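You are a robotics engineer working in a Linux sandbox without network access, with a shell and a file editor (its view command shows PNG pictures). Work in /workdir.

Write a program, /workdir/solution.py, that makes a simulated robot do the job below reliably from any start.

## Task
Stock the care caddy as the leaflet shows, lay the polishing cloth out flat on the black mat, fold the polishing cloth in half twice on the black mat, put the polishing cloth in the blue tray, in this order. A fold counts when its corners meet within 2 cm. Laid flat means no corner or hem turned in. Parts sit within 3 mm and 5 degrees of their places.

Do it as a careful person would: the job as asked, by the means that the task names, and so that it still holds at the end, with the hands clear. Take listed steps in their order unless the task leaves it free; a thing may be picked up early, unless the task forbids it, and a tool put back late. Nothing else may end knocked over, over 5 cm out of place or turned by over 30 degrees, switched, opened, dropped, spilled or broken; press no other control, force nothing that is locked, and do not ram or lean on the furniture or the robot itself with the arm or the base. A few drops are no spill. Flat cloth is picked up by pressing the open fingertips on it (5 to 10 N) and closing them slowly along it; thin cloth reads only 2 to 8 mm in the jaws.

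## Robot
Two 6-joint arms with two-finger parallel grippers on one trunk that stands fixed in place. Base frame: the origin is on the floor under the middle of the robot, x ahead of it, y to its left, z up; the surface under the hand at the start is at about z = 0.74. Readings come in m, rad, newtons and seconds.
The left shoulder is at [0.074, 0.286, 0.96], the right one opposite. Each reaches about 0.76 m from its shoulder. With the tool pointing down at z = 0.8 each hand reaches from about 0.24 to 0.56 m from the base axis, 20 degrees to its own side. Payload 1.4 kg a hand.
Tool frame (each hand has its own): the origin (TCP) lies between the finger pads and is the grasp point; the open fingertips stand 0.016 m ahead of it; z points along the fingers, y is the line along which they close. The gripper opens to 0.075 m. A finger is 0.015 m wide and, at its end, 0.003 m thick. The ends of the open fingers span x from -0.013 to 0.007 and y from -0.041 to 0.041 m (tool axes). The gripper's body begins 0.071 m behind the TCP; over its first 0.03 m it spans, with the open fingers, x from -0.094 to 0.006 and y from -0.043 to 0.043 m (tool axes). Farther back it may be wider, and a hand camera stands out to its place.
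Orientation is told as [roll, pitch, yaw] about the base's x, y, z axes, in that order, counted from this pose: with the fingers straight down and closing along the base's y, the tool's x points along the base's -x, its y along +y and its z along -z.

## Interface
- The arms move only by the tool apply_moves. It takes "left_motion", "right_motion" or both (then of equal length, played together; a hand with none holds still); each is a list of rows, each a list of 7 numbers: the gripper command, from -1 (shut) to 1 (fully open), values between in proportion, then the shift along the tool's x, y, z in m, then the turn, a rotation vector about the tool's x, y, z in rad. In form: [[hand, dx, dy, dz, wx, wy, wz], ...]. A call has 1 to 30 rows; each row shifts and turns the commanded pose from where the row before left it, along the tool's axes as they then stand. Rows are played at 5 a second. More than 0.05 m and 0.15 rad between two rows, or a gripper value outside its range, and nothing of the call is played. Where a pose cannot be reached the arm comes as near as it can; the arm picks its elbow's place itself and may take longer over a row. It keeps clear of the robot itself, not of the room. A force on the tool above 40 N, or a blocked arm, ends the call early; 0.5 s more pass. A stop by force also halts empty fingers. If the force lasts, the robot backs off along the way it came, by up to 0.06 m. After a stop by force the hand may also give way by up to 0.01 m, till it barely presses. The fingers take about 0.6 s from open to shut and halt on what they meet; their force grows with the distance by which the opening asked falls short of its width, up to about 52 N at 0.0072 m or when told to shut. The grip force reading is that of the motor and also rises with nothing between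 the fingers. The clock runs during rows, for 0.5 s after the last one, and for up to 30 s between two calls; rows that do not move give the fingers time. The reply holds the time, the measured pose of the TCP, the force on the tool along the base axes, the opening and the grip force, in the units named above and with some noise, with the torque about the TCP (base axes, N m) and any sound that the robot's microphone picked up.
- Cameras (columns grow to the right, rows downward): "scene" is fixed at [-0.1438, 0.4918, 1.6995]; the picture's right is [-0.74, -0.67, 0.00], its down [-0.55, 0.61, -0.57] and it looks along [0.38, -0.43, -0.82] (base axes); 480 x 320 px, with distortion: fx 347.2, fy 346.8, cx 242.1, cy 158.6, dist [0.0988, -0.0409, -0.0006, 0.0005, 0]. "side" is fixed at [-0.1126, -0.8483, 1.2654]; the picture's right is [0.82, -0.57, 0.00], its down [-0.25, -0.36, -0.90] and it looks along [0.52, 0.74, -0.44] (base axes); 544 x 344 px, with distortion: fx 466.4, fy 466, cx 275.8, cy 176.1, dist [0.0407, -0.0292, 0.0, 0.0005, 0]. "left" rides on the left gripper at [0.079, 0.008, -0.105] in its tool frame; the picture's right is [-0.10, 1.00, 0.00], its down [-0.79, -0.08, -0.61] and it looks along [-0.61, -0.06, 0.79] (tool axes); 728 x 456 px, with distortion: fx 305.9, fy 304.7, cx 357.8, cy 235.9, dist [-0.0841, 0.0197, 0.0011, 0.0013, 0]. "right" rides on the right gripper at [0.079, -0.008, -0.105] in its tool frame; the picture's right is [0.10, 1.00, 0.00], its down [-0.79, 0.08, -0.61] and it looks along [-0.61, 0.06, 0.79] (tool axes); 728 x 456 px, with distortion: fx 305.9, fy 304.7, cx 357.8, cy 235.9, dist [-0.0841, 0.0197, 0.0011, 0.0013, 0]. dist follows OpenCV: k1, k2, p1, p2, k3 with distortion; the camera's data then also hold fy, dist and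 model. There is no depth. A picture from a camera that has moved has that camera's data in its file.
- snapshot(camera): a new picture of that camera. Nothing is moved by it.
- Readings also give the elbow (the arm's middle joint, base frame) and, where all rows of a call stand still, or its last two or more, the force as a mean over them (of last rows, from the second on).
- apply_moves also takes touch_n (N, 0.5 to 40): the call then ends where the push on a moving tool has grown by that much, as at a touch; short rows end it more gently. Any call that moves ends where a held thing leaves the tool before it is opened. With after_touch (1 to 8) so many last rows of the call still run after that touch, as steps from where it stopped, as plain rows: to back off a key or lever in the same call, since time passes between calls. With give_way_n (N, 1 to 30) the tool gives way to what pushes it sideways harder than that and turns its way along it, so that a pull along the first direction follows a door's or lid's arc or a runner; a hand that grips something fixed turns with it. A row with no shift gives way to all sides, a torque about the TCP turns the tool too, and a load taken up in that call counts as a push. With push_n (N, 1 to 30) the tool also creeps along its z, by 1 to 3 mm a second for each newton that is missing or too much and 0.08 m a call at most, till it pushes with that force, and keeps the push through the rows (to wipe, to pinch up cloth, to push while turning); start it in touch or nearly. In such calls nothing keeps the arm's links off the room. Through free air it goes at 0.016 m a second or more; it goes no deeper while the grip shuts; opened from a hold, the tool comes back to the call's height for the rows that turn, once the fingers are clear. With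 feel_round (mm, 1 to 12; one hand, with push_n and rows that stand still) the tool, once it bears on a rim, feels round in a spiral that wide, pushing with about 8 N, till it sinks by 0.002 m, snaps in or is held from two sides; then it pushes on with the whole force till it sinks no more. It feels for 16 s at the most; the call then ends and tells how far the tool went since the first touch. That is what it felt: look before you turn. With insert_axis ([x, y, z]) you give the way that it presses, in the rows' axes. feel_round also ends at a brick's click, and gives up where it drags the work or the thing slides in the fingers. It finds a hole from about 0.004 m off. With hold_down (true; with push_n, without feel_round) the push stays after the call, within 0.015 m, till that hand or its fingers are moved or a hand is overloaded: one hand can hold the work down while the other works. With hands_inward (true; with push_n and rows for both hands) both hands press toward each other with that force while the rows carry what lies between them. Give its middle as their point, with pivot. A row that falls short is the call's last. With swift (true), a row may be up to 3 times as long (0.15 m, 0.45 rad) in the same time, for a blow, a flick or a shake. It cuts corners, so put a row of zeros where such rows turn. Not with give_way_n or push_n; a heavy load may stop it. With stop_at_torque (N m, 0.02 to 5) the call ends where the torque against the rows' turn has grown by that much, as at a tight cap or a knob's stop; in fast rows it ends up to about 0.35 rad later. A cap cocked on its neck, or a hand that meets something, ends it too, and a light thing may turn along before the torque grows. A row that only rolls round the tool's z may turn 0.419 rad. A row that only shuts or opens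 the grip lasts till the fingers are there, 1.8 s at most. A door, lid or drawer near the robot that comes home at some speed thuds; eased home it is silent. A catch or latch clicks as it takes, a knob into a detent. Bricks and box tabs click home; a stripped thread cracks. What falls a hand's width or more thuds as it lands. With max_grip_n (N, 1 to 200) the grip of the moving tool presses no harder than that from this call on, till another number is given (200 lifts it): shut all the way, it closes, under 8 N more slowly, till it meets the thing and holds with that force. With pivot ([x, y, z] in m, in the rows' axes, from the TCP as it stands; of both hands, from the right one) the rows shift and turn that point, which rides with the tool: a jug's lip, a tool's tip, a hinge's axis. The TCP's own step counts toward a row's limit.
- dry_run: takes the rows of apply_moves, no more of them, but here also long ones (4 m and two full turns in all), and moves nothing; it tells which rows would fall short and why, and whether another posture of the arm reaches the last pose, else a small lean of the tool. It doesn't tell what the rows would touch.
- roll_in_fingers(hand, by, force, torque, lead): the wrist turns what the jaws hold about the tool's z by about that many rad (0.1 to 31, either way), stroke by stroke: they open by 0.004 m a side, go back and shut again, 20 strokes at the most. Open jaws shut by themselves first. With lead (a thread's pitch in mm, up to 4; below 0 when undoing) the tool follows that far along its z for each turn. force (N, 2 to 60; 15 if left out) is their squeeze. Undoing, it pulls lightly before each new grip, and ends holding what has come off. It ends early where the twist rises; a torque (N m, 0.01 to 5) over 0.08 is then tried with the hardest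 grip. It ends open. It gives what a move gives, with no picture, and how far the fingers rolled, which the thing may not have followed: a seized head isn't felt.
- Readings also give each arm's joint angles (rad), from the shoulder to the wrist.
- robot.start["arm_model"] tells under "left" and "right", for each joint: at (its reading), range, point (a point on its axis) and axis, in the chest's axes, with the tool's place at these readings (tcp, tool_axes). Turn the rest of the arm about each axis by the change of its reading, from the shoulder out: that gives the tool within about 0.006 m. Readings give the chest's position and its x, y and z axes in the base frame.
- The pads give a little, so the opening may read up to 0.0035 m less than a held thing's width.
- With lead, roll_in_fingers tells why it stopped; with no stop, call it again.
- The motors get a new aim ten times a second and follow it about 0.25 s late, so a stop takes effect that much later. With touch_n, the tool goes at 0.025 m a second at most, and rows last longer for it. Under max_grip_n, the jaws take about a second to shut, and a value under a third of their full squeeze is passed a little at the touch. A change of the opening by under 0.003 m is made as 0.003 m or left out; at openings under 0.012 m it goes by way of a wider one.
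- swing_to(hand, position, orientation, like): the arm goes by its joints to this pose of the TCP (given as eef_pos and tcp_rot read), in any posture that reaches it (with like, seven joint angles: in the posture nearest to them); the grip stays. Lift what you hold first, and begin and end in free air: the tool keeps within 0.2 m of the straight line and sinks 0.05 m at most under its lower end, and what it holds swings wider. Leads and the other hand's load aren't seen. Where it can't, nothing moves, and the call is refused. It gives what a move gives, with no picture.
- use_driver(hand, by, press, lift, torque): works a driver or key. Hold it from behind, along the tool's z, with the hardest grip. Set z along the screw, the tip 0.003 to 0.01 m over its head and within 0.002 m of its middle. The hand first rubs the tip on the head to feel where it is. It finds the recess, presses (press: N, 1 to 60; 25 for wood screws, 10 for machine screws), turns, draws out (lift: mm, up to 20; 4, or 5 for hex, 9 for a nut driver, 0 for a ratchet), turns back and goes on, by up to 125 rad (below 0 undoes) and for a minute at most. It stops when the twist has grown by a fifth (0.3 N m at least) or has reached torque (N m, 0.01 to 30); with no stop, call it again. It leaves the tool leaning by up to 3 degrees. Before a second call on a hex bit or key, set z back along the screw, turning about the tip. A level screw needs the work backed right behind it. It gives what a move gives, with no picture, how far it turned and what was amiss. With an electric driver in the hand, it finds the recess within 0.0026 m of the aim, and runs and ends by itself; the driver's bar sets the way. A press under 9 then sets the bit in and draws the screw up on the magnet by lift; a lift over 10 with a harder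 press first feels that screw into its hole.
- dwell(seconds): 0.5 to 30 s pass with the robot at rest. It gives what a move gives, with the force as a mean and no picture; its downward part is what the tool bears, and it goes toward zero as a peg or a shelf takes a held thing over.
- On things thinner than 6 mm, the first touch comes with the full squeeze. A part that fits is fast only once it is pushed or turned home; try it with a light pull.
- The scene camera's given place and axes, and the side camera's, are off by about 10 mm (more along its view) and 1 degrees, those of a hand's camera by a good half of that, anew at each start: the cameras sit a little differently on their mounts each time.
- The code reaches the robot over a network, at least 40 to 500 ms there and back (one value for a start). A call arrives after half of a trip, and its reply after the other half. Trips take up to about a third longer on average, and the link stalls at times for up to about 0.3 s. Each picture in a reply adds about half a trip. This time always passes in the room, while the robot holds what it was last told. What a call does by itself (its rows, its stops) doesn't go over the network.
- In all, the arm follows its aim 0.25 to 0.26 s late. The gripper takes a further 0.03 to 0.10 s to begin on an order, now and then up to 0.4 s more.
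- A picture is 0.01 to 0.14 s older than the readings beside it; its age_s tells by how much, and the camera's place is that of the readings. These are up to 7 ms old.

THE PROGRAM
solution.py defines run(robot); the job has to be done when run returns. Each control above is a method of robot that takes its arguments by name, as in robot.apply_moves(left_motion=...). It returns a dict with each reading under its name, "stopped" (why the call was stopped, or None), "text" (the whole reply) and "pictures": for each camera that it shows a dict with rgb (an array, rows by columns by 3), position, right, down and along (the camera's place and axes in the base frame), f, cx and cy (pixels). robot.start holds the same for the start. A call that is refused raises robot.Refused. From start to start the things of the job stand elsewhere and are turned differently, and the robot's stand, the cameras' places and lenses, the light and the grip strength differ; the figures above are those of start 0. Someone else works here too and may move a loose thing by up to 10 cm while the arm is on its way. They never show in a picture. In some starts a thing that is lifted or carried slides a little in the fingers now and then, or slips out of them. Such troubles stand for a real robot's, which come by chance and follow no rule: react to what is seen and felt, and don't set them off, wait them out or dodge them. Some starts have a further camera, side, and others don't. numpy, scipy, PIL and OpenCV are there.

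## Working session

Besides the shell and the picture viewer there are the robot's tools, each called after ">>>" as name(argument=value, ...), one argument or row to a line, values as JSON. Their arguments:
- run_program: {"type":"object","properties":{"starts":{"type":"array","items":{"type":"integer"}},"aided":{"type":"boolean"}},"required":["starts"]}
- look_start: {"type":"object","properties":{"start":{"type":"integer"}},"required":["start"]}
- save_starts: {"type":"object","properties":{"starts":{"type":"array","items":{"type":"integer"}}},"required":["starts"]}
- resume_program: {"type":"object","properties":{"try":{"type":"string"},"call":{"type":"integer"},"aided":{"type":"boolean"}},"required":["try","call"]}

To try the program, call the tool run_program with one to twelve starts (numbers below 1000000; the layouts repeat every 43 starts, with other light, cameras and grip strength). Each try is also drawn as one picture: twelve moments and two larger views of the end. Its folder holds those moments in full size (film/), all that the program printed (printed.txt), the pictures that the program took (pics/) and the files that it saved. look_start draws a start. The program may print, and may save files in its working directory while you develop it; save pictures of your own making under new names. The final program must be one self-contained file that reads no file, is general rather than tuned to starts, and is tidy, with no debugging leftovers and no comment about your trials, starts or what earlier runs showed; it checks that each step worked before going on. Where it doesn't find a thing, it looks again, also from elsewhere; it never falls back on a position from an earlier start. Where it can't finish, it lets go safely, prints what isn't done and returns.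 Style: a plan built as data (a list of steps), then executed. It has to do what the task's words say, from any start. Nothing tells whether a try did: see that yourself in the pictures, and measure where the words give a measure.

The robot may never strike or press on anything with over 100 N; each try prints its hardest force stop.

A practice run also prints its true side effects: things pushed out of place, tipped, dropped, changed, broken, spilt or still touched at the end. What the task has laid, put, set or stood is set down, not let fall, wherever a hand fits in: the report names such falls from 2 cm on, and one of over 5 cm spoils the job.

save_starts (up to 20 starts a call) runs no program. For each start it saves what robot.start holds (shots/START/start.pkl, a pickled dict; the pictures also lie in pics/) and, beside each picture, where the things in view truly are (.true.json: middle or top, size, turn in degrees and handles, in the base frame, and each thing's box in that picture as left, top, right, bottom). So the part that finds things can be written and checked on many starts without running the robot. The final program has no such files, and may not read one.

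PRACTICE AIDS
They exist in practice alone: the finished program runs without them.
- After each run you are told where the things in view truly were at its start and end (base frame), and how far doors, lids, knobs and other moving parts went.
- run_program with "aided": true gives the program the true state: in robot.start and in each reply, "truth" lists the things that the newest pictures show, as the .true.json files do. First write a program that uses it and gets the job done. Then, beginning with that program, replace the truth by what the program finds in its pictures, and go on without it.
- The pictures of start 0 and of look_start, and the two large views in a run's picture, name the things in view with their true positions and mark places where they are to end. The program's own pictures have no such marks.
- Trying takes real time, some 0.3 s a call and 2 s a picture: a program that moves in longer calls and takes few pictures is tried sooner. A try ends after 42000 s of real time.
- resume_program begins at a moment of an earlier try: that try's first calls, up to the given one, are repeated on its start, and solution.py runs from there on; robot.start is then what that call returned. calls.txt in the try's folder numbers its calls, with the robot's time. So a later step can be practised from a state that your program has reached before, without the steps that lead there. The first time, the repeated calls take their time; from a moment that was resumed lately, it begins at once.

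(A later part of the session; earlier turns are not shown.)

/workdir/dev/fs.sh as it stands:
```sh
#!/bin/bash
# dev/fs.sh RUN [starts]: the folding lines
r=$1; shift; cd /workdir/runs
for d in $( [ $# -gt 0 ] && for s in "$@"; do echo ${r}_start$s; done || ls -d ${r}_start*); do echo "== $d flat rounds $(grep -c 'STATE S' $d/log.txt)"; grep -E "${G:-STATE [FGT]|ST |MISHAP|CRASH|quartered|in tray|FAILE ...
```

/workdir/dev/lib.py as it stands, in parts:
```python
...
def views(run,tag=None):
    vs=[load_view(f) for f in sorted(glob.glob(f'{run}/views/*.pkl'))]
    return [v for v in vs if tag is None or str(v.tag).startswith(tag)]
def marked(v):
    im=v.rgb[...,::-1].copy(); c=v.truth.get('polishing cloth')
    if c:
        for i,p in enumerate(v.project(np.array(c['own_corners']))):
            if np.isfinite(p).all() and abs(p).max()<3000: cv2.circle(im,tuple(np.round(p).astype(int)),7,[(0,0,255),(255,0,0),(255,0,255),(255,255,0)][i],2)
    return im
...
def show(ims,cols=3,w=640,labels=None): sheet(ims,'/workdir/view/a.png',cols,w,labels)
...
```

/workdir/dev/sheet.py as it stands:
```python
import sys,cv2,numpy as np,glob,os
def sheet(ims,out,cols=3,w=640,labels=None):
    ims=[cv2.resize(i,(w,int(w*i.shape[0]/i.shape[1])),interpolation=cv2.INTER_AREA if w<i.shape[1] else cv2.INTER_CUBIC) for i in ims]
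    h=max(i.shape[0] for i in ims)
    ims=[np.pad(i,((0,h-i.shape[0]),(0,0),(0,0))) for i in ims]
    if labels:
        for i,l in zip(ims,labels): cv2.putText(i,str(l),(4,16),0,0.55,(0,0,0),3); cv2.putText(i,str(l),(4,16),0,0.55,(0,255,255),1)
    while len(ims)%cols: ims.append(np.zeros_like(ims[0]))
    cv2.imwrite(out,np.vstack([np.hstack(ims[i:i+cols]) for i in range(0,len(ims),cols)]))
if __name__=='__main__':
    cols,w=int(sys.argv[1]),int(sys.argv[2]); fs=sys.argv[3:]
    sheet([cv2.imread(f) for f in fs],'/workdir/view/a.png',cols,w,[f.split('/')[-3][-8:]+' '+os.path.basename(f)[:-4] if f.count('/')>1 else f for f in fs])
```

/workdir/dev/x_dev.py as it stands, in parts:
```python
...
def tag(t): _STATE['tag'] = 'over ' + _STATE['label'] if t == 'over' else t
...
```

```bash
cd /workdir; G="STATE [FGT]|held|inside|INSIDE|MISHAP|CRASH|FAILED|LATE" dev/fs.sh 162 | cut -c1-230
```

```text
== 162_start10 flat rounds 27
[64] MISHAP the cloth is not where it was seen 
[70] MISHAP the cloth is not where it was seen 
[77] MISHAP the cloth is not where it was seen 
[362] MISHAP the cloth is not where it was seen 
[405] MISHAP the cloth is not where it was seen 
[451] F25 open 0.52 a0429 fill 0.919 dent 10 yaw -2 box [158,296] mat 1 MEET {10:21,32:24} z [16,17,8,14] xy [[59,-143],[54,-122],[54,149],[75,137]]
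[451] F1 FAILED
[500] LATE
== 162_start14 flat rounds 21
[178] F6 open 0.51 a0430 fill 0.973 dent 9 yaw -0 box [146,303] mat 1 MEET {21:34,30:36} z [1,4,1,26] xy [[86,145],[85,-143],[53,-155],[77,120]]
[178] INSIDE 0.005
[185] inside 49
[190] held ['left'] end 141 drawn 1 true [58,32]
[193] MISHAP the cloth is not where it was seen 
[198] G7 open 0.48 a0392 fill 0.852 dent 14 yaw -3 box [159,289] mat 1 MEET {21:39,30:32} z [1,4,1,26] xy [[103,116],[92,-114],[62,-139],[88,102]]
[243] MISHAP the cloth did not come up in the fingers 
[304] note apply_moves stopped in row 4 (left hand): the held thing left the tool
[321] note apply_moves stopped in row 5 (left hand): the held thing left the tool
[388] note apply_moves stopped in row 5 (left hand): the held thing left the tool
[445] note apply_moves stopped in row 5 (left hand): the held thing left the tool
[487] LATE
== 162_start16 flat rounds 18
[134] MISHAP the hands cannot get at the cloth there 
[182] MISHAP the cloth is not where it was seen 
[304] F11 open 0.52 a0421 fill 0.983 dent 2 yaw -1 box [147,291] mat 1 MEET {10:1,32:6} z [8,7,1,3] xy [[71,132],[72,131],[64,-152],[59,-148]]
[304] INSIDE 0.005
[311] inside 39
[316] held ['left'] end 144 drawn 5 true [12,36]
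[336] G12 open 0.35 a0276 fill 0.684 dent 71 yaw 3 box [209,193] mat 1 MEET {21:103,30:2} z [9,1,1,9] xy [[64,-78],[-82,-31],[-124,-126],[62,-80]]
[497] LATE
== 162_start19 flat rounds 15
[166] F6 open 0.51 a0409 fill 0.962 dent 2 yaw -1 box [147,289] mat 1 MEET {10:5,32:6} z [4,1,1,4] xy [[76,143],[71,143],[73,-145],[76,-140]]
[166] INSIDE 0.009
[173] inside 96
[178] held ['left'] end 145 drawn 5 true [8,66]
[189] inside 83
[194] held ['left'] end 143 drawn -10 true [5,-2]
[207] inside 92
[212] held ['left'] end 155 drawn 9 true [32,24]
[215] MISHAP the cloth is not where it was seen 
[220] G7 open 0.46 a0377 fill 0.811 dent 86 yaw -11 box [167,279] mat 1 MEET {10:20,32:38} z [3,1,1,3] xy [[106,96],[93,112],[60,-136],[77,-101]]
[440] LATE
== 162_start22 flat rounds 22
[481] F21 open 0.53 a0431 fill 0.925 dent 9 yaw 2 box [155,301] mat 1 MEET {21:36,30:18} z [15,13,1,1] xy [[55,-143],[56,136],[27,155],[59,-132]]
[481] F1 FAILED
[513] LATE
== 162_start23 flat rounds 24
[321] MISHAP the hands cannot get at the cloth there 
[443] MISHAP the cloth is not where it was seen 
[522] MISHAP the hands cannot get at the cloth there 
[551] MISHAP the hands cannot get at the cloth there 
[568] note apply_moves stopped in row 14 (right hand): the held thing left the tool
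[600] LATE
== 162_start3 flat rounds 15
[135] F5 open 0.51 a0414 fill 0.962 dent 2 yaw 9 box [146,295] mat 1 MEET {10:13,32:5} z [5,1,4,1] xy [[19,158],[32,156],[80,-126],[76,-123]]
[135] INSIDE 0.009
[142] inside 118
[147] held ['left'] end 148 drawn 77 true [42,38]
[150] MISHAP the cloth is not where it was seen 
[155] G6 open 0.47 a0384 fill 0.877 dent 8 yaw 6 box [156,281] mat 1 MEET {10:12,32:6} z [5,2,4,1] xy [[43,138],[54,133],[81,-110],[75,-110]]
[409] LATE
== 162_start31 flat rounds 17
[230] F8 open 0.52 a0424 fill 0.957 dent 6 yaw 0 box [146,303] mat 1 MEET {10:3,32:4} z [6,7,5,1] xy [[74,-137],[76,-134],[72,148],[72,149]]
[230] INSIDE 0.009
[237] inside 93
[242] held ['left'] end 145 drawn 55 true [32,38]
[263] G9 open 0.27 a0212 fill 0.937 dent 7 yaw -10 box [154,147] mat 1 at [[2,-8,7],[7,1,7],[-2,4,1],[-7,2,2]] MAX 14 xy 13
[437] LATE
== 162_start6 flat rounds 17
[229] MISHAP the cloth did not come up in the fingers 
[409] F17 open 0.5 a0423 fill 0.978 dent 2 yaw -0 box [148,293] mat 1 MEET {21:16,30:13} z [15,16,1,2] xy [[77,-152],[86,126],[88,132],[81,-151]]
[409] INSIDE 0.005
[420] inside 42
[425] held ['left'] end 152 drawn 15 true [47,40]
[428] MISHAP the cloth is not where it was seen 
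[433] G18 open 0.47 a0394 fill 0.875 dent 7 yaw -3 box [156,289] mat 1 MEET {21:19,30:15} z [16,14,1,1] xy [[82,-138],[99,98],[106,110],[83,-139]]
== 162_start7 flat rounds 16
[132] MISHAP the cloth is not where it was seen 
[187] F8 open 0.53 a0429 fill 0.985 dent 2 yaw -0 box [149,293] mat 1 MEET {21:8,30:9} z [1,1,9,10] xy [[69,136],[69,-149],[70,-148],[71,139]]
[187] INSIDE 0.009
[194] inside 92
[199] held ['left'] end 147 drawn 9 true [37,38]
[221] G9 open 0.26 a0215 fill 0.957 dent 2 yaw -5 box [156,144] mat 1 at [[-4,-3,4],[7,4,5],[6,0,11],[-9,-1,1]] MAX 17 xy 16
[252] note apply_moves stopped in row 3 (left hand): the held thing left the tool
[397] LATE
== 162_start8 flat rounds 18
[105] MISHAP the cloth is not where it was seen 
[112] MISHAP the cloth is not where it was seen 
[143] note apply_moves stopped in row 5 (right hand): the held thing left the tool
[227] F10 open 0.5 a0418 fill 0.981 dent 1 yaw -0 box [145,293] mat 1 MEET {21:17,30:17} z [1,1,17,18] xy [[67,146],[67,-141],[65,-135],[68,142]]
[227] INSIDE 0.005
[234] inside 63
[239] held ['left'] end 145 drawn 5 true [30,51]
[259] G11 open 0.26 a0196 fill 0.780 dent 28 yaw -1 box [151,166] mat 0 at [[-27,-27,15],[-22,-16,26],[41,4,9],[9,40,1]] MAX 77 xy 76
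[289] note apply_moves stopped in row 5 (right hand): the held thing left the tool
[401] MISHAP the cloth is not where it was seen 
[481] F20 open 0.5 a0416 fill 0.974 dent 2 yaw -1 box [147,291] mat 1 MEET {21:3,30:13} z [1,12,15,14] xy [[69,144],[63,-138],[64,-139],[70,140]]
[481] INSIDE 0.009
[488] inside -41
[493] held ['left'] end 144 drawn 7 true [34,41]
[513] G21 open 0.28 a0208 fill 0.762 dent 38 yaw -8 box [155,176] mat 1 at [[-25,-34,6],[-22,-3,22],[39,-1,9],[10,36,1]] MAX 78 xy 78
== 162_start9 flat rounds 13
[285] F13 open 0.52 a0429 fill 0.983 dent 1 yaw -1 box [149,293] mat 1 MEET {21:15,30:4} z [8,17,2,4] xy [[72,-142],[73,134],[74,138],[71,-144]]
[285] INSIDE 0.009
[300] inside 235
[305] held ['left'] end 156 drawn 0 true [48,31]
[308] MISHAP the cloth is not where it was seen 
[313] G14 open 0.49 a0407 fill 0.883 dent 9 yaw -3 box [159,291] mat 1 MEET {21:18,30:16} z [5,16,2,3] xy [[77,-128],[86,110],[86,122],[66,-140]]
```

```bash
cd /workdir && for s in 8 7 31 16 3 6; do echo == $s; grep -E "lean|stand|inside|ST |near|left \[|right \[|STATE G" runs/162_start$s/log.txt | cut -c1-190 | sed 's/ t[0-9.]* r[0-9]*//'; done
```

```text
== 8
[219]    ST pinched 0:[-119,145,9] 1:[-130,-139,1] 2:[117,-143,13] 3:[130,136,12] z 20 w [21,21] top 29 F [ 1. -1. -1.]
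[221]    ST lay9 0:[126,142,1] 1:[125,-146,1] 2:[123,-140,16] 3:[128,138,18] z 13 w [21,21] top 20 F [ 0. -1. -0.]
[229]    lean 22 slip [-2,-1,3] [4,-2,2]
[231]    stand [1,-3,4] deep 11 aside -30 tilt -4 F [-0.3  0.3  5.2]
[234]    inside 63 F [-1.9  1.9  4.3] tilt -8
[238]    ST far 0:[24,130,1] 1:[19,-128,1] 2:[32,-101,17] 3:[25,125,19] z 28 w [16] top 33 F [-0. -0. -1.]
[242]    near [34,-5,3] edge -15 ends 291 far ends [-139,-136] hand [106,-5,12]
[249]    ST pinched 0:[123,130,1] 1:[120,-136,1] 2:[134,-111,17] 3:[124,124,19] z 14 w [53] top 28 F [ 0. -0. -2.]
[249]     left [0, 0, 0, 0, 0, 0, 0, 0, 0]
[249]     right [0, 0, 0, 0, 0, 0, 0, 0, 0]
[251]    ST lay3 0:[-4,30,2] 1:[-7,19,2] 2:[71,-21,53] 3:[57,34,37] z 171 w [53,16] top 181 F [-1. -1. -1.]
[253]    ST lay9 0:[-2,-141,15] 1:[7,-132,26] 2:[70,-114,9] 3:[37,-78,1] z 13 w [53,16] top 32 F [-2. -2.  1.]
[259] STATE G11 open 0.26 area 0.0196 sides [134,115,139,173] fill 0.780 dent 28 yaw -1 box [151,166] mat 0 at [[-27,-27,15],[-22,-16,26],[41,4,9],[9,40,1]] MAX 77 xy 76
[473]    ST pinched 0:[-119,147,13] 1:[-126,-135,1] 2:[125,-138,5] 3:[124,145,9] z 21 w [18,16] top 31 F [ 1. -2. -0.]
[475]    ST lay9 0:[130,144,1] 1:[122,-140,11] 2:[123,-141,15] 3:[130,140,14] z 12 w [18,16] top 22 F [ 0. -0.  0.]
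[483]    lean 22 slip [-2,0,2] [5,-2,3]
[485]    stand [2,-2,5] deep 2 aside -23 tilt -8 F [-1.1  0.   2.5]
[488]    inside -41 F [-2.2  1.6  5.3] tilt -2
[492]    ST far 0:[30,124,1] 1:[18,-125,11] 2:[22,-120,14] 3:[30,120,14] z 19 w [18] top 27 F [ 0.  1. -1.]
[496]    near [34,-2,3] edge -20 ends 294 far ends [-135,-134] hand [103,-4,14]
[503]    ST pinched 0:[125,126,1] 1:[113,-133,11] 2:[121,-126,12] 3:[125,119,15] z 15 w [28] top 26 F [ 1.  0. -1.]
[503]     left [0, 0, 1, 1, 1, 1, 1, 1, 1]
[503]     right [0, 0, 1, 1, 1, 1, 1, 1, 1]
[505]    ST lay3 0:[15,14,7] 1:[6,-14,16] 2:[68,-34,52] 3:[61,33,45] z 172 w [28,18] top 183 F [-1. -1. -2.]
[507]    ST lay9 0:[0,-156,5] 1:[6,-129,22] 2:[66,-124,4] 3:[35,-86,1] z 15 w [28,18] top 30 F [-1. -4.  2.]
[513] STATE G21 open 0.28 area 0.0208 sides [139,120,132,171] fill 0.762 dent 38 yaw -8 box [155,176] mat 1 at [[-25,-34,6],[-22,-3,22],[39,-1,9],[10,36,1]] MAX 78 xy 78
== 7
[179]    ST pinched 0:[-119,137,10] 1:[-127,-144,1] 2:[125,-149,5] 3:[128,139,3] z 20 w [23,23] top 30 F [0. 0. 0.]
[181]    ST lay9 0:[129,136,1] 1:[127,-149,1] 2:[128,-148,9] 3:[130,139,9] z 12 w [21,23] top 22 F [ 0. -1.  0.]
[189]    lean 14 slip [0,-2,2] [1,-2,-1]
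[191]    stand [2,-3,5] deep 0 aside -26 tilt -12 F [-1.7  0.2  3.4]
[194]    inside 92 F [-2.8  1.8  6.5] tilt -1
[198]    ST far 0:[29,119,1] 1:[24,-128,1] 2:[26,-127,5] 3:[31,121,9] z 17 w [23] top 26 F [ 1. -1. -1.]
[202]    near [32,-5,3] edge -18 ends 289 far ends [-135,-132] hand [108,-6,14]
[211]    ST pinched 0:[134,108,1] 1:[128,-127,1] 2:[128,-129,7] 3:[135,111,9] z 16 w [30] top 29 F [ 1.  0. -0.]
[211]     left [0, 0, 0, 0, 0, 0, 0, 0, 0]
[211]     right [0, 0, 0, 0, 0, 0, 0, 0, 0]
[213]    ST lay3 0:[59,-21,39] 1:[77,-24,59] 2:[74,-43,58] 3:[58,-8,35] z 171 w [30,21] top 183 F [-1. -1. -0.]
[215]    ST lay9 0:[54,-132,4] 1:[68,-128,1] 2:[69,-133,6] 3:[48,-131,1] z 15 w [30,21] top 31 F [-1. -2.  3.]
[221] STATE G9 open 0.26 area 0.0215 sides [155,141,145,143] fill 0.957 dent 2 yaw -5 box [156,144] mat 1 at [[-4,-3,4],[7,4,5],[6,0,11],[-9,-1,1]] MAX 17 xy 16
== 31
[222]    ST pinched 0:[-121,-128,1] 1:[127,-140,2] 2:[138,144,4] 3:[-115,152,2] z 16 w [22,22] top 29 F [-0. -0. -1.]
[224]    ST lay9 0:[130,-136,5] 1:[133,-134,7] 2:[128,149,5] 3:[127,149,1] z 18 w [22,22] top 33 F [-0. -1.  0.]
[232]    lean 14 slip [-1,-1,1] [0,2,-2]
[234]    stand [2,-1,4] deep 6 aside -15 tilt -3 F [-1.1  0.4  4.8]
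[237]    inside 93 F [-1.5  0.6  4.3] tilt -1
[241]    ST far 0:[21,-119,6] 1:[24,-115,6] 2:[29,130,6] 3:[26,135,2] z 16 w [22] top 26 F [ 0. -2. -0.]
[245]    near [27,2,3] edge -20 ends 304 far ends [-135,-132] hand [112,-5,15]
[253]    ST pinched 0:[121,-129,5] 1:[123,-122,5] 2:[138,117,5] 3:[137,119,1] z 16 w [19] top 27 F [ 1. -0. -1.]
[253]     left [0, 0, 0, 0, 0, 0, 0, 0, 0]
[253]     right [0, 0, 0, 0, 0, 0, 0, 0, 0]
[255]    ST lay3 0:[66,-20,42] 1:[72,-24,56] 2:[56,27,39] 3:[59,15,36] z 173 w [19,22] top 186 F [-2. -3. -1.]
[257]    ST lay9 0:[72,-126,6] 1:[75,-115,6] 2:[67,-114,1] 3:[62,-117,2] z 16 w [19,22] top 29 F [-2. -2.  1.]
[263] STATE G9 open 0.27 area 0.0212 sides [155,142,140,147] fill 0.937 dent 7 yaw -10 box [154,147] mat 1 at [[2,-8,7],[7,1,7],[-2,4,1],[-7,2,2]] MAX 14 xy 13
== 16
[96]    note apply_moves {} {'stopped': 'stopped in row 1 (left hand): the arm was blocked (arm near the other arm); the commanded pose is now the measured one', 'stopped in row 
[296]    ST pinched 0:[121,136,1] 1:[-127,136,1] 2:[-128,-149,5] 3:[123,-145,1] z 19 w [23,23] top 29 F [ 0.  0. -1.]
[298]    ST lay9 0:[126,133,8] 1:[127,132,7] 2:[120,-152,1] 3:[114,-147,3] z 13 w [23,23] top 22 F [ 1. -1.  1.]
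[306]    lean 14 slip [-1,-1,2] [-2,-4,-1]
[308]    stand [2,-1,4] deep -9 aside -11 tilt -6 F [-0.6  0.6  6.4]
[311]    inside 39 F [-2.4  1.7  7.6] tilt -5
[315]    ST far 0:[17,115,5] 1:[6,125,11] 2:[3,-146,1] 3:[5,-129,1] z 14 w [18] top 23 F [ 0. -0. -1.]
[319]    near [26,4,3] edge -22 ends 306 far ends [-142,-140] hand [114,-3,15]
[326]    ST pinched 0:[131,107,5] 1:[118,121,12] 2:[107,-155,1] 3:[114,-132,1] z 15 w [18] top 29 F [ 0. -0. -0.]
[326]     left [0, 0, 0, 1, 1, 1, 1, 1, 1]
[326]     right [0, 0, 0, 1, 1, 1, 1, 1, 1]
[328]    ST lay3 0:[52,-7,36] 1:[-66,30,9] 2:[-84,-59,1] 3:[54,-27,52] z 171 w [18,16] top 184 F [-1. -1. -2.]
[330]    ST lay9 0:[55,-131,10] 1:[-90,-86,1] 2:[-134,-180,1] 3:[53,-133,10] z 15 w [18,16] top 46 F [-0. -2.  0.]
[336] STATE G12 open 0.35 area 0.0276 sides [139,254,291,131] fill 0.684 dent 71 yaw 3 box [209,193] mat 1 MEET {21:103,30:2} z [9,1,1,9] xy [[64,-78],[-82,-31],[-124,-126],[62,
== 3
[127]    ST pinched 0:[-131,151,1] 1:[104,157,1] 2:[119,-128,1] 3:[-131,-133,7] z 21 w [22,22] top 31 F [ 1. -1. -1.]
[129]    ST lay9 0:[95,160,5] 1:[109,156,1] 2:[120,-130,4] 3:[117,-126,1] z 13 w [22,22] top 24 F [ 1. -1.  1.]
[137]    lean 14 slip [2,1,2] [3,0,-2]
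[139]    stand [1,-2,5] deep 19 aside -25 tilt -4 F [-1.6  0.4  5.7]
[142]    inside 118 F [-0.3  0.  11.1] tilt -2
[146]    ST far 0:[-9,130,5] 1:[1,126,2] 2:[30,-115,3] 3:[24,-115,1] z 18 w [26] top 23 F [-0.  0. -1.]
[155] STATE G6 open 0.47 area 0.0384 sides [146,255,140,286] fill 0.877 dent 8 yaw 6 box [156,281] mat 1 MEET {10:12,32:6} z [5,2,4,1] xy [[43,138],[54,133],[81,-110],[75,-110]]
== 6
[401]    ST pinched 0:[125,-163,9] 1:[153,115,12] 2:[-86,139,16] 3:[-112,-135,15] z 18 w [22,22] top 30 F [ 2. -0. -1.]
[403]    ST lay9 0:[139,-153,15] 1:[147,125,16] 2:[150,131,1] 3:[143,-152,2] z 12 w [22,22] top 20 F [0. 0. 1.]
[411]    lean 22 slip [-1,-1,3] [-1,-5,2]
[413]    stand [1,-3,3] deep 25 aside -29 tilt -9 F [-0.2 -0.1  5.5]
[415]    stand [2,-1,4] deep 63 aside -8 tilt -8 F [-1.3  0.2  5.4]
[417]    stand [9,-1,3] deep -10 aside -12 tilt -15 F [-2.2  1.4  6.3]
[420]    inside 42 F [-1.4  2.4  4.3] tilt -10
[424]    ST far 0:[21,-134,13] 1:[39,97,15] 2:[44,112,1] 3:[24,-133,2] z 30 w [54] top 39 F [-2.  3.  1.]
[433] STATE G18 open 0.47 area 0.0394 sides [145,252,145,297] fill 0.875 dent 7 yaw -3 box [156,289] mat 1 MEET {21:19,30:15} z [16,14,1,1] xy [[82,-138],[99,98],[106,110],[83,-
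```

```bash
cd /workdir && cat > dev/t1.py <<'E'
from lib import *
ims=[];labs=[]
tags=sys.argv[1].split(',')
for r in sys.argv[2:]:
    vs=sorted(views(f'runs/{r}',''),key=lambda v:int(v.name.split('_')[0]))
    for v in vs:
        if str(v.tag)[3:] in tags and str(v.tag).startswith('st'):
            ims.append(marked(v)[::-1,::-1].copy()); labs.append(r+' '+v.name+v.tag)
show(ims,int(os.environ.get('C',4)),int(os.environ.get('W',480)),labs)
E
./py dev/t1.py near 162_start{8,7,31,16,3,6,9,14,19}
```

```text
(no output)
```

View /workdir/view/a.png

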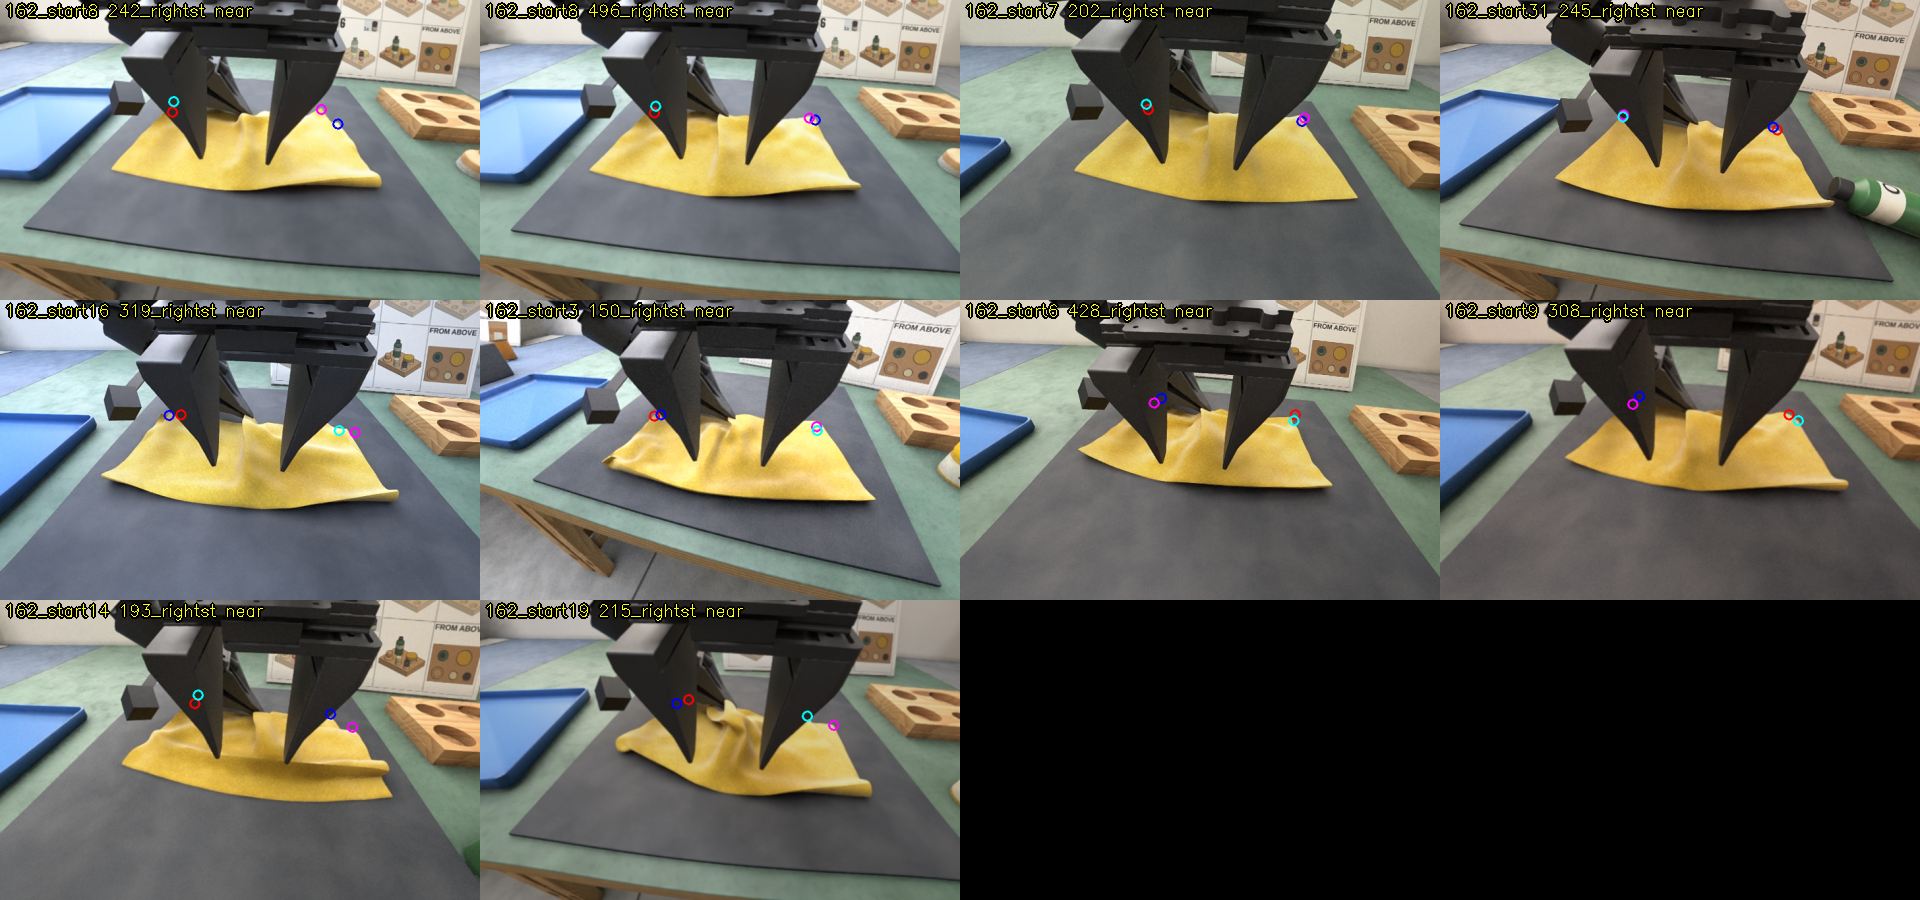

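```bash
cd /workdir && for r in 096 097 101 102 103; do echo "== $r $(grep ^$r dev/resume.txt | cut -c1-120)"; cut -c1-200 runs/${r}_start*/log.txt | sed 's/ t[0-9.]* r[0-9]*//'; done; grep -n "^def e2" -A16 dev/x_*.py | cut -c1-260
```

```text
== 096 096 055_start31 168 look('F');e1(h,[(0,10,60,12),(-85,18,60,12),(85,7,45,2)]);look('F')
[171] STATE Fr open 0.5 area 0.0421 sides [144,292,144,289] fill 0.984 dent 1 yaw -3 box [146,293] mat 1 MEET {10:7,32:5}
[180]    E1 0 10 60 12 left lean 0.00 force 9.0 w 8.4 top in 41 bottom in 47
[192]    E1 -85 18 60 12 right lean 0.00 force 9.6 w 4.3 top in 19 bottom in 25
[202]    E1 85 7 45 2 left lean 0.00 force 1.5 w 8.4 top in 15 bottom in -2
[207] STATE Fr open 0.49 area 0.0400 sides [145,295,147,259] fill 0.920 dent 2 yaw -6 box [150,291] mat 1 MEET {10:16,32:9}
[207] END
== 097 097 055_start10 102 look('F');e1(h,[(0,18,50,10),(-85,7,60,2),(85,7,45,14)]);look('F')
[105] STATE Fr open 0.5 area 0.0425 sides [146,290,146,291] fill 0.972 dent 4 yaw -2 box [150,293] mat 1 MEET {21:1,30:17}
[112]    note apply_moves {} {'stopped': 'stopped in row 5 (right hand): the held thing left the tool; the commanded pose is now the measured one', 'stopped in row 5 (right hand)': 'the hel
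[115]    E1 0 18 50 10 right lean 0.00 force 16.4 w 3.3 top in 41 bottom in 40
[127]    E1 -85 7 60 2 right lean 0.00 force 5.9 w 3.6 top in 29 bottom in 37
[140]    E1 85 7 45 14 right lean 0.00 force 5.9 w 2.7 top in 2 bottom in 13
[145] STATE Fr open 0.49 area 0.0401 sides [148,295,141,262] fill 0.930 dent 3 yaw -3 box [148,291] mat 1 MEET {21:4,30:7}
[145] END
== 101 101 055_start31 168 look('F');e2(h,[(0,10,55,14,25),(-85,10,55,14,25),(85,15,55,14,25)]);look('F')
[171] STATE Fr open 0.5 area 0.0421 sides [144,292,144,289] fill 0.983 dent 1 yaw -3 box [146,293] mat 1 MEET {10:7,32:5}
[182]    E2 0 10 55 14 left lean 25 force 8.0 off [5,-3,7] w 3.4 moved R [25,22] L [-19,-33]
[195]    E2 -85 10 55 14 right lean 25 force 11.2 off [12,7,6] w 3.6 moved R [33,21] L [3,3]
[208]    E2 85 15 55 14 left lean 25 force 13.0 off [26,-12,5] w 2.9 moved R [-14,-14] L [-26,-5]
[215] STATE Fr open 0.46 area 0.0382 sides [148,295,145,244] fill 0.843 dent 12 yaw -3 box [157,288] mat 1 MEET {10:22,32:5}
[215] END
== 102 102 055_start10 102 look('F');e2(h,[(0,10,55,16,-25),(-85,10,55,16,-25),(85,10,55,16,25)]);look('F')
[105] STATE Fr open 0.5 area 0.0425 sides [146,290,146,291] fill 0.972 dent 4 yaw -2 box [150,293] mat 1 MEET {21:1,30:17}
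[114]    E2 0 10 55 16 right lean -25 force 9.1 off [0,1,6] w 9.7 moved R [34,34] L [-27,-26]
[125]    E2 -85 10 55 16 right lean -25 force 9.5 off [-1,-1,6] w 2.7 moved R [29,-9] L [6,7]
[136]    E2 85 10 55 16 right lean 25 force 10.3 off [12,10,6] w 3.4 moved R [1,5] L [-29,-22]
[141] STATE Fr open 0.45 area 0.0373 sides [148,269,145,246] fill 0.901 dent 7 yaw -0 box [154,268] mat 1 MEET {21:18,30:18}
[141] END
== 103 103 055_start9 158 look('F');e2(h,[(0,10,55,18,25),(-85,10,55,18,-25),(85,10,55,18,0)]);look('F')
[161] STATE Fr open 0.5 area 0.0434 sides [146,293,149,289] fill 0.985 dent 1 yaw -0 box [150,294] mat 1 MEET {21:7,30:16}
[161]    no 0 25
[170]    E2 -85 10 55 18 right lean -25 force 8.6 off [1,0,8] w 8.9 moved R [26,44] L [-18,-18]
[181]    E2 85 10 55 18 right lean 0 force 7.4 off [-1,2,7] w 8.9 moved R [-6,-20] L [-18,-25]
[186] STATE Fr open 0.48 area 0.0413 sides [145,296,146,271] fill 0.954 dent 3 yaw -0 box [148,291] mat 1 MEET {21:4,30:13}
[186] END
dev/x_two.py:331:def e2(h, tests):
dev/x_two.py-332-    cell, quad = h.cell, h.quad
dev/x_two.py-333-    _STATE['order'] = np.lexsort((-corners()[:, 2], corners()[:, 1] > quad.middle[1]))
dev/x_two.py-334-    for y, F, W, s, lean in tests:
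dev/x_two.py-335-        edge, ahead = true_line(h); left = np.cross(UP, ahead); yaw = heading(ahead)
dev/x_two.py-336-        p = edge + y/1000*left + s/1000*ahead; pose = with_tips_at(p, tool_axes(yaw, math.radians(lean)))
dev/x_two.py-337-        sides = [side for side in (SIDES if p[1] > 0 else SIDES[::-1]) if cell.room_at(side, pose, W/1000) > 0.002]
dev/x_two.py-338-        if not sides: say('   no', y, lean); continue
dev/x_two.py-339-        side = sides[0]; h.hover({side: pose}, W/1000); k0 = corners()[_STATE['order']]
dev/x_two.py-340-        h.press({side: pose}, F); f = h.hands[side].force[2]; off = cell.tips(side) - p
dev/x_two.py-341-        press, h.press = h.press, lambda *a: None
dev/x_two.py-342-        h.pinch({side: pose}, W/1000, F, 0.025); del h.press
dev/x_two.py-343-        tag(f'st {y} F{F} W{W} s{s} l{lean}'); h.cell.look(side); k = corners()[_STATE['order']]
dev/x_two.py-344-        say('   E2', y, F, W, s, side, f'lean {lean} force {f:.1f} off {I(off)} w {h.hands[side].width*1000:.1f} moved R', I((k - k0)[:2] @ left), 'L', I((k - k0)[2:] @ left))
dev/x_two.py-345-        h.let_go({side: np.zeros(3)}, 0.07)
```

```bash
cd /workdir && cat > dev/t2.py <<'E'
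from lib import *
ims=[];labs=[]
for r in sys.argv[1:]:
    vs=sorted(views(f'runs/{r}',''),key=lambda v:int(v.name.split('_')[0]))
    for v in vs:
        if v.tag in ('st pressed','st far'):
            im=marked(v)[::-1,::-1]; c=im[170:330,264:464]
            ims.append(cv2.resize(c,None,fx=2,fy=2,interpolation=cv2.INTER_CUBIC)); labs.append(r[3:]+' '+v.name[:3]+v.tag[2:])
show(ims,6,320,labs)
E
./py dev/t2.py 162_start{8,7,31,16,3,6,9,19} 161_start5
```

```text
(no output)
```

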